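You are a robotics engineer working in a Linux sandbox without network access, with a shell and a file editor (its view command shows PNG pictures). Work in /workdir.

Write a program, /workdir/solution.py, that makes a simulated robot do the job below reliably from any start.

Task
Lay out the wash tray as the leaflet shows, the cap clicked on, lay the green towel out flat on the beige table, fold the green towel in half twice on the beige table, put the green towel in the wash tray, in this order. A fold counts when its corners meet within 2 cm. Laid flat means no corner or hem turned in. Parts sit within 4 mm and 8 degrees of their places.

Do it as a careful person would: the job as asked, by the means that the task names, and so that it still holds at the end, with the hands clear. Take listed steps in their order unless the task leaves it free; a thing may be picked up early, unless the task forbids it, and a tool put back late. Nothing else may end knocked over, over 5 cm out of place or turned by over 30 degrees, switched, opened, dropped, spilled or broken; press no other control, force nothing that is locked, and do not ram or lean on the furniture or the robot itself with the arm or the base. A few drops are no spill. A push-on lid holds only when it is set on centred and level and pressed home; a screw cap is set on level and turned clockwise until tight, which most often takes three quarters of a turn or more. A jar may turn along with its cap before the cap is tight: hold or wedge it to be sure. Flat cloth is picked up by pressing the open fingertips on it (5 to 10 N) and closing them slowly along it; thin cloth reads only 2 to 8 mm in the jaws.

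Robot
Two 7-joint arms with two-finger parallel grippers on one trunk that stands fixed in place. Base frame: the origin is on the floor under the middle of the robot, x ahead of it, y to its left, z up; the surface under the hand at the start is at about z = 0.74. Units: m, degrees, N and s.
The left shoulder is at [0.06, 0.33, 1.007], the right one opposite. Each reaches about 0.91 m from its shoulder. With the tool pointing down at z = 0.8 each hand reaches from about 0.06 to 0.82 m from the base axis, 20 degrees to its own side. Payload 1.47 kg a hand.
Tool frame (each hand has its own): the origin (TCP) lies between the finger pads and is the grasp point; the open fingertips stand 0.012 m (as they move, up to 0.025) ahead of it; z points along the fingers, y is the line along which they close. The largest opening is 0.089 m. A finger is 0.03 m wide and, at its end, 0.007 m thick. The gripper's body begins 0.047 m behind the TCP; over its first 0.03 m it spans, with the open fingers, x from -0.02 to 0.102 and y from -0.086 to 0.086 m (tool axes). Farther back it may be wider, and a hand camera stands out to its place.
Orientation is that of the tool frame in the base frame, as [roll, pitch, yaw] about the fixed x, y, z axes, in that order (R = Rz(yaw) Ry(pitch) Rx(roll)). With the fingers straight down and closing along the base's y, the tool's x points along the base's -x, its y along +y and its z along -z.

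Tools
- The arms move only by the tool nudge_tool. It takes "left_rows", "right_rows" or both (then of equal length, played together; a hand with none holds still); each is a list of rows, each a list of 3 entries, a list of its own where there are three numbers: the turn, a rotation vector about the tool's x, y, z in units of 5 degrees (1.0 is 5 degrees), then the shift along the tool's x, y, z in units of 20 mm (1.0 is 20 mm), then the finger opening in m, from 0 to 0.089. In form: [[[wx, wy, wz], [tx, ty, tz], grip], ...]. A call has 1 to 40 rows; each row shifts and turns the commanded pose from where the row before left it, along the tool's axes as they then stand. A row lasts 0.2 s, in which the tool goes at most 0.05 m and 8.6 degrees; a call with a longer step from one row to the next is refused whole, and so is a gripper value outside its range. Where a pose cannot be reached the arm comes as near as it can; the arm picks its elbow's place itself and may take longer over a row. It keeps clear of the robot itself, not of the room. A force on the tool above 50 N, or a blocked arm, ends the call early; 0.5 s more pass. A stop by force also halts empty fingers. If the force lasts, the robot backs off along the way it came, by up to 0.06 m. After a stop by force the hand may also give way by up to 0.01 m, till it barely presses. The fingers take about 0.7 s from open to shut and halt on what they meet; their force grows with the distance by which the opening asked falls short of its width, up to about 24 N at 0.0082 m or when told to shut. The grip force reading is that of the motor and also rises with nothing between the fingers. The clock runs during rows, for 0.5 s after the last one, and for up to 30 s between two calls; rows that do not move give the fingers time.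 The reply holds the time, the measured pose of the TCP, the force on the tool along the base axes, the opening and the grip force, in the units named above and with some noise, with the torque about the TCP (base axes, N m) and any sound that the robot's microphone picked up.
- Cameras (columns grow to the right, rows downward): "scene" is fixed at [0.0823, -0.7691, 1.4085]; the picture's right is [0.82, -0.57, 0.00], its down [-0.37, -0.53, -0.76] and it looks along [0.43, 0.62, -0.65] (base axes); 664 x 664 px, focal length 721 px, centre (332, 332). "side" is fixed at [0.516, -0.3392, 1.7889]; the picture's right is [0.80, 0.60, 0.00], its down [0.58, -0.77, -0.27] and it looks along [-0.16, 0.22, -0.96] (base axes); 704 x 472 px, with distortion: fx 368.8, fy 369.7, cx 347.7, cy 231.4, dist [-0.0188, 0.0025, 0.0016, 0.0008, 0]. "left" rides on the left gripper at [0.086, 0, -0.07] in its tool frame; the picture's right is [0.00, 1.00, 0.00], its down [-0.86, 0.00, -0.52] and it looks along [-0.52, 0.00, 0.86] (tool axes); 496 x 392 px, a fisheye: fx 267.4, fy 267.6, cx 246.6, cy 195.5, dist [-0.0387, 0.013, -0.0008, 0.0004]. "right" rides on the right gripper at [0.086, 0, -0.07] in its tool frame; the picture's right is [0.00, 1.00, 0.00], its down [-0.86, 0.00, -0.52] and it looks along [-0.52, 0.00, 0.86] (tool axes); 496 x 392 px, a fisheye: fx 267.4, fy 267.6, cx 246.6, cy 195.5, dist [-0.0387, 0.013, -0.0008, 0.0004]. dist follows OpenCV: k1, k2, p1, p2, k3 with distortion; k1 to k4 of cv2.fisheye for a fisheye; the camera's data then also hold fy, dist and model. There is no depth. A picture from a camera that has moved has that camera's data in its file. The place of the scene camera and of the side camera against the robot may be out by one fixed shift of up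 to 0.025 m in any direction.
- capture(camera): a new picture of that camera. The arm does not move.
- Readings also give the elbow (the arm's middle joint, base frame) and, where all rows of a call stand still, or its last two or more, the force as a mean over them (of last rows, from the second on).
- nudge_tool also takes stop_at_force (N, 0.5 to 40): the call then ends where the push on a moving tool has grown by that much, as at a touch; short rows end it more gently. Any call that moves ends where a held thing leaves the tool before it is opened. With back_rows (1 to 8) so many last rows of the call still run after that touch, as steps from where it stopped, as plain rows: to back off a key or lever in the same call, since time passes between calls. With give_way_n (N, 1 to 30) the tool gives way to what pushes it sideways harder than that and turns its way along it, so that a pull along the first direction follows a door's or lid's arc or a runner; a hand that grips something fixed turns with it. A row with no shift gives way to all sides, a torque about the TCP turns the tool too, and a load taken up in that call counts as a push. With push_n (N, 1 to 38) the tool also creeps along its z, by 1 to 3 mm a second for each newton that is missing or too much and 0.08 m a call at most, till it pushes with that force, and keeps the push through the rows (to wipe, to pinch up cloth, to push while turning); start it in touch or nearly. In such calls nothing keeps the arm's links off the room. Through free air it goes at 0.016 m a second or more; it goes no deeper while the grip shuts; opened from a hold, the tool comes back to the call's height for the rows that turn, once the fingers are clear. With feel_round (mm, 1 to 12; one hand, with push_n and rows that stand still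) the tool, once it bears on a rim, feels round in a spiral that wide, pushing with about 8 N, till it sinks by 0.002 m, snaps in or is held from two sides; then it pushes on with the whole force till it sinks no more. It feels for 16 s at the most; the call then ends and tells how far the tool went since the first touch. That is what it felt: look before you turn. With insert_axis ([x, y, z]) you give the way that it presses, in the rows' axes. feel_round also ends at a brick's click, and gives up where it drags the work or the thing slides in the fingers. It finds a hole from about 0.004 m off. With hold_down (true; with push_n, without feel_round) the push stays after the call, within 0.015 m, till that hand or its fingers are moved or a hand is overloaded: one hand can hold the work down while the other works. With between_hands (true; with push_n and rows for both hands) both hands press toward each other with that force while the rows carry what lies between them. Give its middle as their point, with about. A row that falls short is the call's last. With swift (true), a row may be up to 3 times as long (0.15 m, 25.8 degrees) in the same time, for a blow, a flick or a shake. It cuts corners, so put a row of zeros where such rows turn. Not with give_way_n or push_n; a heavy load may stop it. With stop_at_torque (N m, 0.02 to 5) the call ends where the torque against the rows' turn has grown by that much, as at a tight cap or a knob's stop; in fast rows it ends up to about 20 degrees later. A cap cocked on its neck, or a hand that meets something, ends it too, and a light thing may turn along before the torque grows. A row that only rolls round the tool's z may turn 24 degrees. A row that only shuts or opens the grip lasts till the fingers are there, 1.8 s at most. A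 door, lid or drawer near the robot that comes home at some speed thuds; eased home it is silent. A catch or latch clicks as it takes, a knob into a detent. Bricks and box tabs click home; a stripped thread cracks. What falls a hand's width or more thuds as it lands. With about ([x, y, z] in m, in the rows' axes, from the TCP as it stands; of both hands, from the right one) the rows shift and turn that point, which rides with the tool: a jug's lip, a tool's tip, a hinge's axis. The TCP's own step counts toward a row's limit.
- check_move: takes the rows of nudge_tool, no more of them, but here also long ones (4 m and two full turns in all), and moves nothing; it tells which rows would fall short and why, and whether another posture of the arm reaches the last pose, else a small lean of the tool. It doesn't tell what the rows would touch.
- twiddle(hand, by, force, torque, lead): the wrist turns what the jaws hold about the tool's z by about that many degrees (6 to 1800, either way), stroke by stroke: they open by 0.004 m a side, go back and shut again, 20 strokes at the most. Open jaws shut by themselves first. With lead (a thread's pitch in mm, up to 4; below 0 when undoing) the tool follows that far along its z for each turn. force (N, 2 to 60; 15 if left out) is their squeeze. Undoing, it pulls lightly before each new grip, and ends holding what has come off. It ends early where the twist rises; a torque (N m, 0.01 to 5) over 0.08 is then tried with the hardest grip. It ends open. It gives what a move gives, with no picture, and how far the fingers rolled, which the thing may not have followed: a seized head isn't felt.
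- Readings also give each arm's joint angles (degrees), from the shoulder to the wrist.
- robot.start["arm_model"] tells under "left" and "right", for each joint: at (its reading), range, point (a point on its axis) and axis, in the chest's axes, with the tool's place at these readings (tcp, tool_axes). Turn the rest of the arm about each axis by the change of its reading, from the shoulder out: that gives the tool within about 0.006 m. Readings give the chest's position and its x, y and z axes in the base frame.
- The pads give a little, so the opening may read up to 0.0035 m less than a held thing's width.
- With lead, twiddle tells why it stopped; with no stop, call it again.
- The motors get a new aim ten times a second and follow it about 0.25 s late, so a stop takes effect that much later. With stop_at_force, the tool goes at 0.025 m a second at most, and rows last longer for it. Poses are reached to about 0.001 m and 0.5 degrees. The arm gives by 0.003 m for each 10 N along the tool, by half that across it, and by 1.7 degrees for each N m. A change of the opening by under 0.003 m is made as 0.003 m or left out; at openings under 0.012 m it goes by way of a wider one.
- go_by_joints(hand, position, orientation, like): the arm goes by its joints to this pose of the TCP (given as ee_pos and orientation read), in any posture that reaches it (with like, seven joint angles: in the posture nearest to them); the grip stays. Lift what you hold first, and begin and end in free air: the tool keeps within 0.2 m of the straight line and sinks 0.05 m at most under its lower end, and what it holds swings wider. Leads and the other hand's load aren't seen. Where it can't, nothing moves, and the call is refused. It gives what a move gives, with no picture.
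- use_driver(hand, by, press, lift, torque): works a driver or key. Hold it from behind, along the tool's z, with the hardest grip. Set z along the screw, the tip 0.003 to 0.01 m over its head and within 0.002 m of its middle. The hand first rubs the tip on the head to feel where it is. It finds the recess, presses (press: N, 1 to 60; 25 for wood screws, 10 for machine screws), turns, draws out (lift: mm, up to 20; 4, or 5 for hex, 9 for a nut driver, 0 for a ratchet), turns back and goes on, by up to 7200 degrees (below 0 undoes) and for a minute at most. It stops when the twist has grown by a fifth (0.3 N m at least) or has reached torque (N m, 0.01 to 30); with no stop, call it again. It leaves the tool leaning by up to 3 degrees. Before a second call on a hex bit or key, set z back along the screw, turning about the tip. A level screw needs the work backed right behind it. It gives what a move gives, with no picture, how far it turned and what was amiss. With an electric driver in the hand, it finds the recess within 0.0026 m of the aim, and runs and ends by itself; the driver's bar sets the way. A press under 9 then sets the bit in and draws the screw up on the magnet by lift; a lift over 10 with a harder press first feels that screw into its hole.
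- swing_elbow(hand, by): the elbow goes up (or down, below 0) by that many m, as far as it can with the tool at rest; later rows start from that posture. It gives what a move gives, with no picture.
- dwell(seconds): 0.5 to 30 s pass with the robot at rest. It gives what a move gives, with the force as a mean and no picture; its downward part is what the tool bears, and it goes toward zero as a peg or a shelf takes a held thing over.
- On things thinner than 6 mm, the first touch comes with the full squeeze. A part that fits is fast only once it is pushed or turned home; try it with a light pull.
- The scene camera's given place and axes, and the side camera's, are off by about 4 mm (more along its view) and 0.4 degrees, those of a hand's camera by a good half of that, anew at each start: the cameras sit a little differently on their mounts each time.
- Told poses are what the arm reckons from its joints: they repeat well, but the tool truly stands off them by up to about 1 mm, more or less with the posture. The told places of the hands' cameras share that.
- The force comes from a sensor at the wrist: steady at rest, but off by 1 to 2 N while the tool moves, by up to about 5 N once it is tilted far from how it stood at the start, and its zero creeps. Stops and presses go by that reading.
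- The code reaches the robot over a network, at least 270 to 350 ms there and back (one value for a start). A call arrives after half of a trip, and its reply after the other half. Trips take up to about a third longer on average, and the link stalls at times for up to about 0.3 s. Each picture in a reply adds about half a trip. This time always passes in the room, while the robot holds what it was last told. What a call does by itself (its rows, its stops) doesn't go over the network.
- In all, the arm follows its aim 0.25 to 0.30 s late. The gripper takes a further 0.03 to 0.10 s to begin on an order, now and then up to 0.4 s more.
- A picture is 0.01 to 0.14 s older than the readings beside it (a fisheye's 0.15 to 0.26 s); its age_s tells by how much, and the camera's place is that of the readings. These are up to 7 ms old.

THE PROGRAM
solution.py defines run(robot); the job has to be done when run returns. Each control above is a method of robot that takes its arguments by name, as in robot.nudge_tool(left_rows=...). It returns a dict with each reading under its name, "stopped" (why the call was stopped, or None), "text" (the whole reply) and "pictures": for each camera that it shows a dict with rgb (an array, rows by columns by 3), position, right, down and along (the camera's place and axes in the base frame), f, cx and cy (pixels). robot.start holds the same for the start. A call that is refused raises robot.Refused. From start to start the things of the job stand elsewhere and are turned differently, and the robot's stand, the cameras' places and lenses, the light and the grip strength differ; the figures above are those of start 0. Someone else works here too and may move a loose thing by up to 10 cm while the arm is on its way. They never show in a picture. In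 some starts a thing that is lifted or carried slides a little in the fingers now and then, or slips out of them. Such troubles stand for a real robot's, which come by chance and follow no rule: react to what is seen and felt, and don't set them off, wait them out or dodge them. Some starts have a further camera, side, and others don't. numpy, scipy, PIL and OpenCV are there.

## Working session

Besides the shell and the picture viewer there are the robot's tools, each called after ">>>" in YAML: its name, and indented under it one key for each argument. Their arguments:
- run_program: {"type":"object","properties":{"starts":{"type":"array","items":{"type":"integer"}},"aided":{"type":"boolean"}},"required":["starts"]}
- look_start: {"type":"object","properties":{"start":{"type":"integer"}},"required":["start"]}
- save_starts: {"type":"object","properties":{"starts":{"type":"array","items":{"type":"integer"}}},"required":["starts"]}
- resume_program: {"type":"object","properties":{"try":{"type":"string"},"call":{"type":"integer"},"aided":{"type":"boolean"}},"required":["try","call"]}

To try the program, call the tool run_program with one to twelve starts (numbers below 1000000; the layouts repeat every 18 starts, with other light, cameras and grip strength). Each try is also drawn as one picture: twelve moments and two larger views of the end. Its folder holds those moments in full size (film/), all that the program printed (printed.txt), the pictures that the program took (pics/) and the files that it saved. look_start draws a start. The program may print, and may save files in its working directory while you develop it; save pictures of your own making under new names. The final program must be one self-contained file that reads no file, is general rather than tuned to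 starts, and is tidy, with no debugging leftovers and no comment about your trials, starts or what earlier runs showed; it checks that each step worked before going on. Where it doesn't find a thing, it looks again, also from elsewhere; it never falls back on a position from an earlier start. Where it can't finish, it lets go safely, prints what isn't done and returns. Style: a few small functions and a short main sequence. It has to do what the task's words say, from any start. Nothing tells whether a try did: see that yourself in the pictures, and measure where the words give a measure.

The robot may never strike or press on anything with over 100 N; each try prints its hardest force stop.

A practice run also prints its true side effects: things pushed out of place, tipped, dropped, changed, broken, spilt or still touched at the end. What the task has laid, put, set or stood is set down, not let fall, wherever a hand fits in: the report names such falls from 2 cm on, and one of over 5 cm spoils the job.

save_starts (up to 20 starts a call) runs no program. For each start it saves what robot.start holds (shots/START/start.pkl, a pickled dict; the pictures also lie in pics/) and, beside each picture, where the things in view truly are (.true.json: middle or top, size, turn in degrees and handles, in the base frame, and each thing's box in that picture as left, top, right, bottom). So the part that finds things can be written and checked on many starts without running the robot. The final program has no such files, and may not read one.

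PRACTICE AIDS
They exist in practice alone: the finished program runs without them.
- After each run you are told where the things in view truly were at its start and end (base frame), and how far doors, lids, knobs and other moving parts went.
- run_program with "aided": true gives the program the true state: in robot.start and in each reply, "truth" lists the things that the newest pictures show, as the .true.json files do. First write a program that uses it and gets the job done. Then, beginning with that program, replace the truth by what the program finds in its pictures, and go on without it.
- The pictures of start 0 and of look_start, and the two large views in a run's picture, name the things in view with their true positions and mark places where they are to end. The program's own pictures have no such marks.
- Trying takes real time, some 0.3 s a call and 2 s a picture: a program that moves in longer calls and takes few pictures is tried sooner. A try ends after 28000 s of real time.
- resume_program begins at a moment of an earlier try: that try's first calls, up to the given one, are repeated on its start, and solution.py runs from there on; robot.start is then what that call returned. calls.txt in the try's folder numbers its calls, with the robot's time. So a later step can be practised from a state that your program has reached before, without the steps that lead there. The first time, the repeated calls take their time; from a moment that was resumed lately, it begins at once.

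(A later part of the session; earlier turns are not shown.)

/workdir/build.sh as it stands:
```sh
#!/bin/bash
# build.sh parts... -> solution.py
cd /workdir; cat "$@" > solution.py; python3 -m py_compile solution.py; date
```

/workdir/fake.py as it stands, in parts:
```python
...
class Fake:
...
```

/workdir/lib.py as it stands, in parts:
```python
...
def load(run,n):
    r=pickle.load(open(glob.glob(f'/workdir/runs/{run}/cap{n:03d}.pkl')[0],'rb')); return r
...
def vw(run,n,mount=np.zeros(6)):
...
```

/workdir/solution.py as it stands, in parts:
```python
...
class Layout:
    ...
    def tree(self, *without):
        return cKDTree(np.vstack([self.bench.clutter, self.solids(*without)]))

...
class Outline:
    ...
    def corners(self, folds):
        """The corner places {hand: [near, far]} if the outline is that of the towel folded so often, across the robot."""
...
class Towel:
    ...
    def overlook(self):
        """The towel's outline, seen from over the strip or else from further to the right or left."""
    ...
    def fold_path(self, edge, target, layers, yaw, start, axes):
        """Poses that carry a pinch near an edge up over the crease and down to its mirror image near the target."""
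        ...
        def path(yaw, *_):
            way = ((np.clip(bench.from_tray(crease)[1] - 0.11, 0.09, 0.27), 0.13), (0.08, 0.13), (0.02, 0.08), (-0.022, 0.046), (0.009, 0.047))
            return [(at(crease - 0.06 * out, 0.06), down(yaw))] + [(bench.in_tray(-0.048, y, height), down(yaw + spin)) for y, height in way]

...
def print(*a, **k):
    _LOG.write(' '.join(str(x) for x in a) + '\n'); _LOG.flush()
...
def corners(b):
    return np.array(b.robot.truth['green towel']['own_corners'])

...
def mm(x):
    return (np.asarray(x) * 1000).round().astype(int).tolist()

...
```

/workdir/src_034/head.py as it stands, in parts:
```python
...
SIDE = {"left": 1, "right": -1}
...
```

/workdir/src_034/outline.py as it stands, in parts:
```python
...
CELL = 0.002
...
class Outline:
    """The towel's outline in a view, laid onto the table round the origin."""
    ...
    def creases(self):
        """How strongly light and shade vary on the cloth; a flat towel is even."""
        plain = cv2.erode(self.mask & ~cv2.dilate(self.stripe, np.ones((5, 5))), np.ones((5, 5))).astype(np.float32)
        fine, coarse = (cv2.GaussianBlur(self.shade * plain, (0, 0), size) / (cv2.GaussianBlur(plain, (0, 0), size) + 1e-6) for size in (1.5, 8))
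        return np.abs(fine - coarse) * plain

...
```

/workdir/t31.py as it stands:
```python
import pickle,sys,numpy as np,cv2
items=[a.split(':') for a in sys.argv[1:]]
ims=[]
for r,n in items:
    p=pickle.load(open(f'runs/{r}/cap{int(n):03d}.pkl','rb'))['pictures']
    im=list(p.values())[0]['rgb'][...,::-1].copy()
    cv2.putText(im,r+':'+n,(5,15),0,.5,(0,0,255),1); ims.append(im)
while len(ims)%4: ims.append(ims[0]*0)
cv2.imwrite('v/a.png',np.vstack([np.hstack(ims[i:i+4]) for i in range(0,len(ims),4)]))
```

```bash
cd /workdir && cat lib.py | head -40; cat > t32.py <<'E'
import sys,pickle,os,re,glob,numpy as np
sys.path.insert(0,'/workdir'); from fake import Fake
from multiprocessing import Pool
def one(run):
    L=open(f'/workdir/runs/{run}/log.txt').read().split('\n')
    idx=[k for k,l in enumerate(L) if l.startswith("fold {'right'")]
    if not idx: return ''
    i=max(idx)
    caps=[(k,int(re.match(r'  #(\d+)',l)[1])) for k,l in enumerate(L) if ' capture right' in l or ' capture left' in l]
    first=max(n for k,n in caps if k<i)
    pics=[f'/workdir/runs/{run}/cap{n:03d}.pkl' for k,n in caps if n>=first]
    os.makedirs('/tmp/fk/'+run,exist_ok=True); os.chdir('/tmp/fk/'+run); g={}
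    exec(compile(open('/workdir/solution.py').read(),'solution.py','exec'),g)
    LL={}; exec(open('/workdir/lib.py').read(),LL); b0=LL['bench_of'](run)
    r=g['Spy'](Fake(f'/workdir/runs/{run}/start.pkl',pics)); b=g['Bench'](r); b.tray,b.clutter,b.leaflet,b.mount=b0.tray,b0.clutter,b0.leaflet,b0.mount
    t=g['Towel'](b,b.leaflet); C=t.overlook().corners(0)
    unit=g['unit']; left=unit(np.sum(C['left']-C['right'],0))
    edge=C['left'][1]-0.022*left; target=C['left'][0]-0.022*left+[-.004,.003]; out=unit(edge-target)
    cost,yaw,p=next(g['along']('left',edge,out,1,-left)); spot,axes,gap,shift=p[0]
    poses=[(g['at'](spot,0.03),axes)]+t.fold_path(edge,target,1,yaw,spot+shift,axes)
    S=g['hand_spheres'](gap); cen=np.array([pl+S[:,:3]@ax.T for pl,ax in poses]); d,j=t.tree.query(cen); d=d-S[:,3]
    k=np.unravel_index(d.argmin(),d.shape); o=g['at'](t.origin,0); mm=lambda x:(np.asarray(x)*1000).round().astype(int).tolist()
    true=min(np.hypot(np.maximum(np.linalg.norm(c[:2]-t.origin-bt)-.0265,0),max(c[2]-.89,0))-s[3] for cs in cen for c,s in zip(cs,S) for bt in ([.05,.65],[.145,.65]))
    return f"{run} far {mm(C['left'][1]-t.origin)} near {mm(C['left'][0]-t.origin)} right {mm(C['right'][:,1]-t.origin[1])} free {mm(d.min())} true {mm(true)} pose {k[0]} sphere {S[k[1]].round(3)} at {mm(cen[k]-o)} obst {mm(t.tree.data[j[k]]-o)} | {L[i][-60:]}"
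if __name__=='__main__':
    for l in Pool(6).map(one,[d.split('/')[-1] for d in sorted(glob.glob('/workdir/runs/03[48]_*'))]): print(l)
E
python3 t32.py 2>&1 | grep -v ^leaflet | cut -c1-260
```

```text
note=print
import pickle, glob, sys, json, time
for f in ['head','motion','cam','shapes','room','parts','outline']: exec(open(f'/workdir/src/{f}.py').read())
np.set_printoptions(precision=4, suppress=True, linewidth=200)
def load(run,n):
    r=pickle.load(open(glob.glob(f'/workdir/runs/{run}/cap{n:03d}.pkl')[0],'rb')); return r
def view(r): return View(list(r['pictures'].values())[0])
def ortho(v,x0,x1,y0,y1,h,res):
    xs=np.arange(x1,x0,-res); ys=np.arange(y1,y0,-res)
    P=np.stack([*np.meshgrid(xs,ys,indexing='ij'),np.full((len(xs),len(ys)),TABLE+h)],-1)
    px=v.pixels(P).astype(np.float32)
    return cv2.remap(np.ascontiguousarray(v.rgb[:,:,::-1]),px[...,0],px[...,1],cv2.INTER_CUBIC)
def tile(ims,cols,out):
    H=max(i.shape[0] for i in ims); W=max(i.shape[1] for i in ims)
    ims=[np.pad(i,((0,H-i.shape[0]),(0,W-i.shape[1]),(0,0))) for i in ims]
    while len(ims)%cols: ims.append(ims[0]*0)
    cv2.imwrite(out,np.vstack([np.hstack(ims[i:i+cols]) for i in range(0,len(ims),cols)]))
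PAL=np.array([(140,170,180),(255,255,255),(120,120,120),(0,0,0),(30,70,120),(0,160,0),(200,160,255),(160,0,200),(0,120,255),(0,230,230),(255,0,0)],np.uint8)
def labimg(v): return (PAL[v.labels]*(0.5+0.5*v.clear[...,None])).astype(np.uint8)
TRUE={'white soap dish':DISH,'pink soap':SOAP,'orange hand scrubber':SCRUBBER,'yellow lotion bottle':BOTTLE,'white push cap':CAP}
import re
def caps(run): return sorted(int(f[-7:-4]) for f in glob.glob(f'/workdir/runs/{run}/cap*.pkl'))
def hmap(pts):
    H=np.zeros((90,150)); i=np.round((pts[:,0]-0.15)/0.01).astype(int); j=np.round((pts[:,1]+0.7)/0.01).astype(int)
    np.maximum.at(H,(i,j),pts[:,2]-TABLE)
    return cv2.resize(cv2.applyColorMap((H[::-1,::-1]/0.27*255).astype(np.uint8),cv2.COLORMAP_TURBO),None,fx=3.3,fy=3.3,interpolation=cv2.INTER_NEAREST)

_B={}
def vw(run,n,mount=np.zeros(6)):
    r=load(run,n); h=list(r['pictures'])[0]; s=int(run.split('start')[1].split('_')[0])
    if (run,h) not in _B:
        import os
        f=f'/workdir/runs/{run}/start.pkl'
        st=pickle.load(open(f if os.path.exists(f) else f'/workdir/shots/{s}/start.pkl','rb')); _B[run,h]=View(st['pictures'][h]).beige
    v=View(r['pictures'][h],mount,_B[run,h]); v.hand=h; v.truth={t['name']:t for t in r.get('truth') or []}; v.n=n
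    return v

class FakeRobot:
    Refused=Exception
    def __init__(s,n): s.start=pickle.load(open(f'/workdir/shots/{n}/start.pkl','rb'))
034_start100 far [150, 577] near [-127, 580] right [176, 176] free 8 true 3 pose 0 sphere [-0.042  0.    -0.098  0.024] at [137, 597, 128] obst [135, 629, 130] | 9124837272)), 'left': (12.5, np.float64(87.65020875162728))}
034_start101 far [149, 587] near [-126, 581] right [186, 184] free 10 true -6 pose 0 sphere [-0.042  0.    -0.098  0.024] at [134, 607, 128] obst [136, 640, 130] | 22228692357)), 'left': (7.5, np.float64(89.13677771307643))}
034_start102 far [142, 564] near [-128, 586] right [180, 181] free 19 true 16 pose 1 sphere [-0.042  0.    -0.098  0.024] at [103, 588, 152] obst [95, 630, 150] | 7888311226703)), 'left': (0, np.float64(86.32111688773297))}
034_start103 far [170, 569] near [-107, 585] right [181, 181] free 16 true 9 pose 0 sphere [-0.042  0.    -0.098  0.024] at [158, 590, 128] obst [155, 630, 130] | 6633449275613)), 'left': (0, np.float64(86.93366550724387))}
034_start104 far [166, 583] near [-110, 587] right [200, 178] free 2 true -4 pose 0 sphere [-0.042  0.    -0.098  0.024] at [153, 604, 128] obst [155, 630, 130] | 4025328464)), 'left': (12.5, np.float64(86.68705974671536))}
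034_start105 far [159, 590] near [-119, 569] right [175, 190] free -4 true -10 pose 0 sphere [-0.042  0.    -0.098  0.024] at [144, 609, 128] obst [145, 629, 130] | np.float64(18.27473608535059), np.float64(92.063300958595))}
034_start106 far [177, 565] near [-100, 589] right [187, 185] free 17 true 11 pose 1 sphere [-0.042  0.    -0.098  0.024] at [138, 589, 153] obst [134, 630, 150] | 6682234120686)), 'left': (0, np.float64(85.63317765879314))}
034_start107 far [159, 593] near [-120, 578] right [175, 192] free -5 true -13 pose 0 sphere [-0.042  0.    -0.098  0.024] at [144, 612, 128] obst [145, 631, 130] | 1466717817)), 'left': (21.0, np.float64(91.66488533282183))}
034_start96 far [174, 573] near [-102, 592] right [188, 175] free 10 true 5 pose 1 sphere [-0.042  0.    -0.098  0.024] at [134, 596, 153] obst [134, 630, 150] | 07141593083)), 'left': (7.5, np.float64(84.78292858406917))}
034_start97 far [148, 581] near [-125, 573] right [180, 182] free 6 true 1 pose 0 sphere [-0.042  0.    -0.098  0.024] at [133, 600, 128] obst [135, 630, 130] | 9398050087)), 'left': (12.5, np.float64(89.39870601949913))}
034_start98 far [152, 572] near [-122, 594] right [192, 182] free 13 true 7 pose 0 sphere [-0.042  0.    -0.098  0.024] at [140, 593, 128] obst [146, 630, 130] | 7757888359072)), 'left': (0, np.float64(84.92242111640928))}
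034_start99 far [176, 591] near [-94, 585] right [201, 193] free -5 true -9 pose 1 sphere [-0.042  0.    -0.098  0.024] at [133, 611, 152] obst [136, 629, 150] | 5040594698)), 'left': (21.0, np.float64(88.61064959405302))}
038_start108 far [178, 592] near [-97, 586] right [189, 192] free -5 true -10 pose 1 sphere [-0.042  0.    -0.098  0.024] at [136, 611, 153] obst [135, 630, 150] | 65481200815)), 'left': (21.0, np.float64(89.4134518799185))}
038_start109 far [183, 588] near [-97, 583] right [187, 190] free 0 true -7 pose 1 sphere [-0.042  0.    -0.098  0.024] at [140, 607, 153] obst [144, 631, 150] | 2114154251)), 'left': (12.5, np.float64(89.38417885845749))}
038_start110 far [163, 576] near [-112, 577] right [179, 179] free 10 true 3 pose 0 sphere [-0.042  0.    -0.098  0.024] at [149, 596, 128] obst [154, 630, 130] | 79150181027)), 'left': (7.5, np.float64(88.58220849818973))}
038_start111 far [178, 574] near [-99, 594] right [193, 186] free 9 true 3 pose 1 sphere [-0.042  0.    -0.098  0.024] at [138, 598, 153] obst [135, 630, 150] | 10575342057)), 'left': (7.5, np.float64(85.77889424657943))}
038_start112 far [131, 591] near [-146, 575] right [171, 186] free 3 true -2 pose 0 sphere [-0.042  0.    -0.098  0.024] at [117, 610, 128] obst [134, 630, 130] | 0471077182)), 'left': (12.5, np.float64(90.78079528922818))}
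038_start113 far [145, 578] near [-127, 592] right [191, 183] free 5 true 2 pose 1 sphere [-0.042  0.    -0.098  0.024] at [104, 601, 152] obst [106, 629, 150] | 7252621723)), 'left': (12.5, np.float64(86.30712747378277))}
038_start114 far [160, 580] near [-112, 582] right [180, 177] free 6 true -1 pose 0 sphere [-0.042  0.    -0.098  0.024] at [146, 601, 128] obst [145, 631, 130] | 6997554127)), 'left': (12.5, np.float64(88.12433002445873))}
038_start115 far [148, 571] near [-130, 592] right [188, 182] free 11 true 8 pose 1 sphere [-0.042  0.    -0.098  0.024] at [108, 595, 153] obst [106, 630, 150] | p.float64(4.93553282941725), np.float64(85.74353712365857))}
038_start116 far [131, 591] near [-149, 570] right [180, 187] free -2 true -1 pose 1 sphere [-0.042  0.    -0.098  0.024] at [87, 609, 154] obst [84, 631, 150] | 17280464303)), 'left': (12.5, np.float64(91.2382719535697))}

038_start118 far [146, 588] near [-130, 580] right [187, 190] free -2 true -6 pose 0 sphere [-0.042  0.    -0.098  0.024] at [132, 608, 128] obst [136, 629, 130] | 9050193475)), 'left': (12.5, np.float64(89.41740949806525))}
038_start122 far [180, 578] near [-99, 582] right [179, 179] free 7 true 1 pose 1 sphere [-0.042  0.    -0.098  0.024] at [138, 599, 153] obst [135, 629, 150] | .float64(11.92086788440657), np.float64(87.59275644526932))}
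```

```bash
cd /workdir && sed -n 40,80p lib.py; cat > t33.py <<'E'
import sys,re,glob,ast,pickle
from multiprocessing import Pool
exec(open('lib.py').read())
note=lambda *a:None
def one(run):
    try: L=open(f'runs/{run}/log.txt').read().split('\n')
    except: return []
    tl=[l for l in L if re.match(r'tray \[.*\] \[',l)]
    if not tl: return []
    nums=[np.array(x.split(),float) for x in re.findall(r'\[([^\]]*)\]',tl[0])]; mount=nums[1]/1000
    out=[]; mode=None; cap=None; drift={}
    for l in L:
        m=re.match(r'  #(\d+) capture right',l)
        if m: cap=int(m[1])
        if l.startswith("fold {'right'") and 'None' not in l: mode=1; drift={}
        if l.startswith("fold {'left'") and 'None' not in l: mode=2
        if l.startswith('drift'):
            a=re.findall(r'\[([^\[\]]*)\]',l)
            if len(a)>1:
                c,s=np.array(a[0].split(),float),np.array(a[1].split(','),float); drift[l.split()[1]]=c+(s if np.linalg.norm(s)<.03 else 0)
        m=re.match(r'RESULT see real \d+ (\[\[.*?\]\]) z (\[.*?\])',l)
        if m and mode:
            P=np.array(ast.literal_eval(m[1])); v=vw(run,cap,mount)
            T=np.array(v.truth['green towel']['own_corners'])[:,:2]; origin=(T-P/1000).mean(0)
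            out.append((run,cap,mode,P,origin,mount,dict(drift))); mode=None
    return out
if __name__=='__main__':
    runs=[d.split('/')[-1] for d in sorted(glob.glob('runs/0*')) if d[5:8]>='021']
    res=sum(Pool(6).map(one,runs),[]); pickle.dump(res,open('folds.pkl','wb')); print(len(res))
E
python3 t33.py; cat > t34.py <<'E'
import pickle
from multiprocessing import Pool
exec(open('lib.py').read())
note=lambda *a:None
mm=lambda x:(np.asarray(x)*1000).round().astype(int)
def one(a):
    run,cap,mode,P,origin,mount,drift=a
    if mode!=1: return
    o=Outline(vw(run,cap,mount),origin); C=o.corners(1)
    if not C: return
    cr=o.creases(); dist=ndimage.distance_transform_edt(o.mask)*CELL
    rows=[]
    for h in SIDE:
        idx=np.argsort(P[:,1]); idx=idx[:2] if h=='right' else idx[2:]
        near=np.linalg.norm(o.grid-C[h][0],axis=2)<0.08
        vals=[cr[near&(dist>d)].max() for d in (0.012,0.016,0.02,0.025)]
        over=mm(drift[h]-(C[h][0]-origin)) if h in drift else None
        e=P[idx[0]]-P[idx[1]]
        rows.append((int(np.linalg.norm(e)),run,cap,h,e.tolist(),np.round(vals,2).tolist(),None if over is None else over.tolist(),int(mm(np.linalg.norm(C[h][0]-C[h][1])))))
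    return rows
if __name__=='__main__':
    R=sum([r for r in Pool(6).map(one,pickle.load(open('folds.pkl','rb'))) if r],[])
    R.sort(key=lambda r:-r[0])
    for r in R[:40]: print(*r)
    print(len(R)); rest=R[40:]
    print('rest: by crease'); [print(*r) for r in sorted(rest,key=lambda r:-r[5][2])[:10]]
    print('rest: by over'); [print(*r) for r in sorted([r for r in rest if r[6]],key=lambda r:-r[6][0])[:10]]
E
python3 t34.py
```

```text
    def __init__(s,n): s.start=pickle.load(open(f'/workdir/shots/{n}/start.pkl','rb'))

def runinfo(run):
    L=open(f'/workdir/runs/{run}/log.txt').read().split('\n'); tr=[l for l in L if l.startswith('tray')]
    n=[float(x) for x in re.findall(r'-?\d+\.?\d*(?:e-?\d+)?',tr[0])]
    return np.array(n[:2]), np.array(n[4:10])/1000
def towel_img(v,o,origin,res=0.0015,x0=-0.22,x1=0.26,y0=0.08,y1=0.66,text=''):
    im=ortho(v,origin[0]+x0,origin[0]+x1,origin[1]+y0,origin[1]+y1,0.004,res)
    px=lambda p:(int(round((origin[1]+y1-p[1])/res)),int(round((origin[0]+x1-p[0])/res)))
    if 'green towel' in v.truth:
        for i,c in enumerate(v.truth['green towel']['own_corners']): cv2.circle(im,px(c),2,(0,0,255),-1); cv2.putText(im,str(i),px(c),0,0.4,(0,0,255),1)
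    if o is not None:
        for t in o.tips: cv2.line(im,px(t.place),px(t.place+0.02*heading(t.out)),(255,255,0),1); cv2.putText(im,'%d'%t.angle,px(t.place+0.025*heading(t.out)),0,0.35,(255,255,0),1)
        for _,a,b in o.long_edges()[:1]: cv2.line(im,px(a.place),px(b.place),(255,0,255),1)
    cv2.putText(im,text,(3,12),0,0.4,(0,255,255),1)
    return im
def result_caps(run):
    L=open(f'/workdir/runs/{run}/log.txt').read().split('\n'); out=[]; n=None
    for l in L:
        m=re.match(r'  #(\d+) capture (left|right)',l)
        if m: n=int(m.group(1))
        if l.startswith('RESULT'): out.append(n)
    return out

def bench_of(run):
    """A Bench rebuilt from a run's survey."""
    class R: start=pickle.load(open(f'/workdir/runs/{run}/start.pkl','rb')); Refused=Exception
    b=Bench(R); L=open(f'/workdir/runs/{run}/log.txt').read().split('\n'); k=[i for i,l in enumerate(L) if l.startswith('tray')]
    nums=lambda s:[float(x) for x in re.findall(r'-?\d+\.?\d*(?:e-?\d+)?',s)]
    first=nums(L[k[0]]); b.tray=np.array(first[:4]); b.mount['right']=np.array(first[4:10])/1000
    ns=[int(m.group(1)) for l in L[:k[0]] for m in [re.match(r'  #(\d+) capture (left|right)',l)] if m]
    b.views=[vw(run,n) for n in ns]
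    for v in b.views: v.remount(b.mount[v.hand])
    b.clutter=obstacles(b.views); b.leaflet=find_leaflet(b.views[:6],b.tray)
    return bmultiprocessing.pool.RemoteTraceback: 
"""
Traceback (most recent call last):
  File "/workdir/t33.py", line 23, in one
    P=np.array(ast.literal_eval(m[1])); v=vw(run,cap,mount)
                                          ~~^^^^^^^^^^^^^^^
  File "<string>", line 34, in vw
KeyError: 'right'
"""

The above exception was the direct cause of the following exception:

Traceback (most recent call last):
  File "/workdir/t33.py", line 29, in <module>
    res=sum(Pool(6).map(one,runs),[]); pickle.dump(res,open('folds.pkl','wb')); print(len(res))
            ~~~~~~~~~~~^^^^^^^^^^
KeyError: 'right'
Traceback (most recent call last):
  File "/workdir/t34.py", line 22, in <module>
    R=sum([r for r in Pool(6).map(one,pickle.load(open('folds.pkl','rb'))) if r],[])
                                                  ~~~~^^^^^^^^^^^^^^^^^^
FileNotFoundError: [Errno 2] No such file or directory: 'folds.pkl'
```

```bash
cd /workdir && sed -i "s/            P=np.array(ast.literal_eval(m\[1\])); v=vw(run,cap,mount)/            P=np.array(ast.literal_eval(m[1]))\n            try: v=vw(run,cap,mount); v.truth['green towel']\n            except Exception: mode=None; continue/" t33.py && python3 t33.py && python3 t34.py
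```

```text
117
72 026_start86 341 left [72, -9] [0.2199999988079071, 0.2199999988079071, 0.2199999988079071, 0.2199999988079071] [7, 4] 136
61 038_start118 335 left [61, -10] [0.1599999964237213, 0.1599999964237213, 0.15000000596046448, 0.15000000596046448] [7, -2] 126
28 038_start113 356 left [-28, -3] [0.019999999552965164, 0.019999999552965164, 0.019999999552965164, 0.019999999552965164] [34, 2] 142
25 025_start80 337 left [-20, -15] [0.05000000074505806, 0.05000000074505806, 0.05000000074505806, 0.05000000074505806] None 132
25 038_start118 335 right [11, -23] [0.07000000029802322, 0.05999999865889549, 0.05999999865889549, 0.05999999865889549] [-3, 3] 123
23 025_start79 337 left [-22, -8] [0.019999999552965164, 0.019999999552965164, 0.019999999552965164, 0.019999999552965164] None 147
21 022_start38 360 left [-21, -6] [0.019999999552965164, 0.019999999552965164, 0.019999999552965164, 0.019999999552965164] None 144
21 034_start99 342 right [9, -20] [0.07999999821186066, 0.05000000074505806, 0.03999999910593033, 0.03999999910593033] [-3, -1] 126
20 023_start46 409 left [-16, -12] [0.10000000149011612, 0.05000000074505806, 0.05000000074505806, 0.05000000074505806] None 132
20 026_start88 279 right [10, -18] [0.05999999865889549, 0.05000000074505806, 0.05000000074505806, 0.029999999329447746] [-6, 1] 122
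19 024_start58 303 left [-19, -5] [0.029999999329447746, 0.029999999329447746, 0.029999999329447746, 0.029999999329447746] None 138
18 026_start87 300 right [-18, -6] [0.10999999940395355, 0.10999999940395355, 0.10999999940395355, 0.09000000357627869] [5, -2] 141
17 023_start39 348 left [-15, -8] [0.03999999910593033, 0.029999999329447746, 0.029999999329447746, 0.019999999552965164] None 125
17 023_start43 363 right [-6, -16] [0.07000000029802322, 0.03999999910593033, 0.03999999910593033, 0.03999999910593033] None 136
17 024_start59 314 right [6, -16] [0.019999999552965164, 0.019999999552965164, 0.019999999552965164, 0.009999999776482582] None 129
17 026_start87 300 left [14, -10] [0.05000000074505806, 0.03999999910593033, 0.03999999910593033, 0.029999999329447746] [1, 1] 139
16 025_start82 323 right [0, -16] [0.029999999329447746, 0.029999999329447746, 0.029999999329447746, 0.019999999552965164] None 139
15 022_start38 360 right [-8, -13] [0.05000000074505806, 0.029999999329447746, 0.029999999329447746, 0.029999999329447746] None 138
15 026_start93 295 right [-3, -15] [0.05999999865889549, 0.029999999329447746, 0.029999999329447746, 0.029999999329447746] [-3, -1] 135
15 034_start98 371 left [14, -6] [0.10000000149011612, 0.07999999821186066, 0.03999999910593033, 0.03999999910593033] [3, -7] 137
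15 038_start116 348 left [-12, -9] [0.019999999552965164, 0.019999999552965164, 0.019999999552965164, 0.019999999552965164] [18, 2] 142
14 026_start90 339 left [-13, -7] [0.029999999329447746, 0.019999999552965164, 0.019999999552965164, 0.019999999552965164] [18, -1] 142
14 026_start92 299 left [-13, -6] [0.019999999552965164, 0.019999999552965164, 0.019999999552965164, 0.019999999552965164] [22, 3] 145
14 038_start108 380 left [-14, -5] [0.019999999552965164, 0.019999999552965164, 0.019999999552965164, 0.019999999552965164] [19, 5] 143
14 038_start108 380 right [4, -14] [0.05999999865889549, 0.029999999329447746, 0.029999999329447746, 0.029999999329447746] [-7, -3] 131
13 022_start29 507 right [-4, -13] [0.05000000074505806, 0.03999999910593033, 0.03999999910593033, 0.029999999329447746] None 140
13 023_start46 409 right [-4, -13] [0.05000000074505806, 0.03999999910593033, 0.03999999910593033, 0.029999999329447746] None 139
13 024_start50 281 right [8, -11] [0.03999999910593033, 0.029999999329447746, 0.029999999329447746, 0.019999999552965164] None 142
13 026_start85 374 right [-7, -11] [0.029999999329447746, 0.029999999329447746, 0.029999999329447746, 0.029999999329447746] [1, -1] 138
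13 026_start87 446 right [1, -13] [0.029999999329447746, 0.029999999329447746, 0.029999999329447746, 0.029999999329447746] [2, 0] 143
13 034_start101 347 left [-13, -5] [0.029999999329447746, 0.029999999329447746, 0.019999999552965164, 0.019999999552965164] [24, 8] 141
13 034_start101 347 right [-1, -13] [0.05999999865889549, 0.05000000074505806, 0.05000000074505806, 0.03999999910593033] [-1, 2] 137
13 034_start96 315 right [6, -12] [0.019999999552965164, 0.019999999552965164, 0.019999999552965164, 0.019999999552965164] [2, -13] 138
13 034_start98 371 right [-1, -13] [0.019999999552965164, 0.019999999552965164, 0.019999999552965164, 0.019999999552965164] [1, 0] 140
13 038_start114 471 right [-7, -12] [0.03999999910593033, 0.03999999910593033, 0.029999999329447746, 0.029999999329447746] [-1, 1] 136
13 038_start116 348 right [3, -13] [0.05999999865889549, 0.019999999552965164, 0.019999999552965164, 0.019999999552965164] [-7, -1] 129
12 022_start29 507 left [-12, -3] [0.07999999821186066, 0.05999999865889549, 0.019999999552965164, 0.019999999552965164] None 134
12 022_start33 353 left [-11, -5] [0.019999999552965164, 0.019999999552965164, 0.019999999552965164, 0.019999999552965164] None 140
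12 023_start39 348 right [-4, -12] [0.029999999329447746, 0.019999999552965164, 0.019999999552965164, 0.019999999552965164] None 135
12 024_start59 314 left [-11, -6] [0.09000000357627869, 0.029999999329447746, 0.029999999329447746, 0.029999999329447746] None 137
114
rest: by crease
11 026_start87 446 left [11, 0] [0.07000000029802322, 0.07000000029802322, 0.05999999865889549, 0.03999999910593033] [3, -5] 135
6 034_start100 379 right [-4, -5] [0.07000000029802322, 0.05000000074505806, 0.05000000074505806, 0.03999999910593033] [1, -2] 140
6 038_start114 471 left [6, -3] [0.05000000074505806, 0.05000000074505806, 0.05000000074505806, 0.03999999910593033] [4, -1] 135
5 026_start92 570 left [3, -5] [0.05000000074505806, 0.05000000074505806, 0.05000000074505806, 0.05000000074505806] [5, -4] 136
11 034_start105 458 right [8, -8] [0.03999999910593033, 0.03999999910593033, 0.03999999910593033, 0.03999999910593033] [-2, -3] 126
10 026_start85 374 left [6, -8] [0.05999999865889549, 0.03999999910593033, 0.03999999910593033, 0.03999999910593033] [4, -1] 138
10 038_start113 356 right [-4, -10] [0.03999999910593033, 0.03999999910593033, 0.03999999910593033, 0.019999999552965164] [2, -1] 142
9 026_start94 301 right [-2, -9] [0.03999999910593033, 0.03999999910593033, 0.03999999910593033, 0.029999999329447746] [0, -1] 137
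9 034_start100 379 left [-7, -7] [0.03999999910593033, 0.03999999910593033, 0.03999999910593033, 0.03999999910593033] [17, 0] 138
7 038_start111 303 left [-7, -3] [0.03999999910593033, 0.03999999910593033, 0.03999999910593033, 0.029999999329447746] [3, -10] 141
rest: by over
11 034_start99 342 left [-10, -5] [0.019999999552965164, 0.019999999552965164, 0.019999999552965164, 0.019999999552965164] [18, -2] 140
5 034_start97 310 left [-4, -3] [0.019999999552965164, 0.019999999552965164, 0.019999999552965164, 0.019999999552965164] [18, 8] 144
9 034_start100 379 left [-7, -7] [0.03999999910593033, 0.03999999910593033, 0.03999999910593033, 0.03999999910593033] [17, 0] 138
11 034_start105 458 left [-3, -11] [0.03999999910593033, 0.03999999910593033, 0.029999999329447746, 0.029999999329447746] [15, 2] 143
4 026_start88 279 left [4, -2] [0.03999999910593033, 0.03999999910593033, 0.03999999910593033, 0.03999999910593033] [15, 2] 143
4 034_start107 356 left [4, -2] [0.03999999910593033, 0.029999999329447746, 0.019999999552965164, 0.019999999552965164] [15, -2] 137
5 026_start94 490 left [1, -5] [0.03999999910593033, 0.03999999910593033, 0.019999999552965164, 0.019999999552965164] [14, -4] 144
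6 038_start109 340 left [-3, -6] [0.03999999910593033, 0.029999999329447746, 0.009999999776482582, 0.009999999776482582] [12, 2] 144
3 034_start103 301 left [3, -1] [0.019999999552965164, 0.019999999552965164, 0.019999999552965164, 0.019999999552965164] [10, -1] 143
4 038_start115 408 left [0, -4] [0.029999999329447746, 0.019999999552965164, 0.019999999552965164, 0.019999999552965164] [9, -8] 140
```

```bash
cd /workdir && for f in $(grep -l "left the tool" runs/*/log.txt); do grep -A6 -E "g(19|2[0-9]|3[0-9]|4[0-9]|6[0-9])\.[0-9]/0 .*left the tool" $f | grep -E "TRUE (white|pink|orange|yellow)" | tail -1 | sed "s|^|$f|" ; done | cut -c1-150; cat mkx.sh; sed -n '/^def resume/,/^def /p' *.py | head -40; grep -n " 12[6-9]\b\| 13[01]\b" runs/038_start117/calls.txt | head; sed -n 124,134p runs/038_start117/calls.txt
```

```text
runs/007_start0/log.txt     TRUE orange hand scrubber [0.514, -0.055, 0.755] -98.0 0
runs/008_start1/log.txt     TRUE orange hand scrubber [0.549, 0.047, 0.755] -63.0 0
runs/009_start1/log.txt     TRUE white push cap [0.686, 0.116, 0.751] 102.0 0
runs/009_start11/log.txt     TRUE white push cap [0.72, -0.076, 0.751] -47.0 0
runs/009_start8/log.txt     TRUE pink soap [0.66, 0.228, 0.753] 72.0 0
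runs/009_start9/log.txt     TRUE white soap dish [0.692, -0.014, 0.749] -129.0 0
runs/017_start12/log.txt     TRUE orange hand scrubber [0.742, 0.41, 0.755] 124.0 0
runs/017_start3/log.txt     TRUE white soap dish [0.5, -0.305, 0.769] -90.0 0
runs/018_start0/log.txt     TRUE white push cap [0.527, -0.46, 0.853] 161.0 0
runs/018_start10/log.txt     TRUE white push cap [0.576, -0.184, 0.751] -108.0 0
runs/019_start26/log.txt     TRUE pink soap [0.402, -0.057, 0.753] 71.0 0
runs/019_start27/log.txt     TRUE white soap dish [0.651, -0.041, 0.749] -136.0 0
runs/022_start33/log.txt     TRUE orange hand scrubber [0.553, -0.097, 0.755] -146.0 0
runs/022_start38/log.txt     TRUE orange hand scrubber [0.667, 0.016, 0.755] -73.0 0
runs/022_start40/log.txt     TRUE yellow lotion bottle [0.632, -0.201, 0.793] 28.0 0
runs/022_start44/log.txt     TRUE pink soap [0.612, 0.235, 0.753] 128.0 180
runs/023_start48/log.txt     TRUE white push cap [0.63, 0.032, 0.751] 49.0 0
runs/024_start52/log.txt     TRUE white push cap [0.575, 0.009, 0.751] 165.0 0
runs/024_start55/log.txt     TRUE pink soap [0.463, -0.113, 0.753] 81.0 0
runs/025_start82/log.txt     TRUE white push cap [0.584, -0.157, 0.751] -105.0 0
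runs/026_start85/log.txt     TRUE orange hand scrubber [0.549, 0.034, 0.755] -26.0 0
runs/034_start101/log.txt     TRUE white push cap [0.615, -0.164, 0.751] -89.0 0
runs/034_start99/log.txt     TRUE yellow lotion bottle [0.534, -0.1, 0.793] -19.0 0
runs/038_start108/log.txt     TRUE orange hand scrubber [0.609, -0.047, 0.755] -103.0 0
runs/038_start109/log.txt     TRUE pink soap [0.462, -0.11, 0.753] 81.0 0
runs/038_start112/log.txt     TRUE white push cap [0.648, -0.18, 0.751] -23.0 0
runs/038_start115/log.txt     TRUE white push cap [0.728, 0.252, 0.751] -8.0 0
runs/038_start116/log.txt     TRUE pink soap [0.633, -0.008, 0.753] 111.0 0
runs/038_start117/log.txt     TRUE yellow lotion bottle [0.553, -0.051, 0.765] -32.0 90
runs/038_start118/log.txt     TRUE orange hand scrubber [0.493, -0.189, 0.755] 10.0 0
#!/bin/bash
cd /workdir; ./build.sh src/{head,motion,cam,shapes,room,parts,outline,towel,main,dev}.py tw.py state.py ${1:-eh.py}
def resume(robot):
    robot = Spy(robot)
    f = np.array(robot.capture(camera='scene')['pictures']['scene']['position'])
    key = min(BASES, key=lambda k: np.linalg.norm(BASES[k]['f'] - f)); base = BASES[key]
    robot.start = dict(robot.dwell(seconds=0.5), arm_model=base['arm_model']); robot.start['chest position'] = base['chest']
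    b = Bench.__new__(Bench); Arms.__init__(b, robot)
    b.mount = {'left': np.zeros(6), 'right': np.array(base['mount'])}; b.beige = {h: np.array(v, np.float32) for h, v in base['beige'].items()}
    b.tray = np.array(base['tray']); b.grip = {h: (b.gap(h) if b.gap(h) > 0.015 else 0.0) for h in SIDE}; b.key = key
    print('base', key, b.tray)
    return b
def T(g,name): return [t for t in g.last['truth'] if t['name']==name][0]
def resume(robot):
    robot = Spy(robot)
    f = np.array(robot.capture(camera='scene')['pictures']['scene']['position'])
    key = min(BASES, key=lambda k: np.linalg.norm(BASES[k]['f'] - f)); base = BASES[key]
    robot.start = dict(robot.dwell(seconds=0.5), arm_model=base['arm_model']); robot.start['chest position'] = base['chest']
    b = Bench.__new__(Bench); Arms.__init__(b, robot)
    b.mount = {'left': np.zeros(6), 'right': np.array(base['mount'])}; b.beige = {h: np.array(v, np.float32) for h, v in base['beige'].items()}
    b.tray = np.array(base['tray']); b.grip = {h: (b.gap(h) if b.gap(h) > 0.015 else 0.0) for h in SIDE}; b.key = key
    print('base', key, b.tray)
    return b
''')
exec(open('lib.py').read()); TUNE={}; exec(open('src/towel.py').read()); note=lambda *a:None
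out={}
for run in sys.argv[1:]:
    b=bench_of(run); t=Towel(b,b.leaflet); st=b.robot.start; P=t.things; P=P[(P[:,0]<b.tray[0]+.4)&(P[:,1]<b.tray[1]+.75)]
    L=open(f'runs/{run}/log.txt').read().split('\n'); tr=[l for l in L if re.match(r'tray \[',l)][-1]
    tray=[float(x) for x in re.findall(r'-?\d+\.?\d*(?:e-?\d+)?',tr)][:4]
    out[run]=dict(arm_model=st['arm_model'],chest=st['chest position'],beige={h:b.beige[h].tolist() for h in SIDE},mount=b.mount['right'].tolist(),tray=tray,f=list(st['pictures']['scene']['position']),things=np.unique((P*100).round().astype(int),axis=0).ravel().tolist())
open('state.py','w').write('BASES = '+repr(out).replace(', ',',')+'\n'+'''
def resume(robot):
def resume(robot):
    robot = Spy(robot)
    f = np.array(robot.capture(camera='scene')['pictures']['scene']['position'])
    key = min(BASES, key=lambda k: np.linalg.norm(BASES[k]['f'] - f)); base = BASES[key]
    robot.start = dict(robot.dwell(seconds=0.5), arm_model=base['arm_model']); robot.start['chest position'] = base['chest']
    b = Bench.__new__(Bench); Arms.__init__(b, robot)
    b.mount = {'left': np.zeros(6), 'right': np.array(base['mount'])}; b.beige = {h: np.array(v, np.float32) for h, v in base['beige'].items()}
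    b.tray = np.array(base['tray']); b.grip = {h: (b.gap(h) if b.gap(h) > 0.015 else 0.0) for h in SIDE}; b.key = key
    b.clutter = np.zeros((0, 3)); print('tray', b.tray, b.mount['right'] * 1000, key)
64:64 130.2 s go_by_joints
65:65 131.7 s nudge_tool
124 244.5 s capture
125 246.0 s nudge_tool
126 248.1 s nudge_tool
127 249.7 s nudge_tool
128 251.6 s nudge_tool
129 256.1 s nudge_tool
130 258.2 s nudge_tool
131 259.8 s nudge_tool
132 261.2 s nudge_tool
133 266.7 s go_by_joints
134 268.2 s nudge_tool
```

```bash
cd /workdir && python3 t31.py 038_start117:135 038_start117:137 038_start117:139 038_start117:141 038_start117:143 038_start117:145 038_start117:124 038_start117:122 && echo ok
```

```text
ok
```

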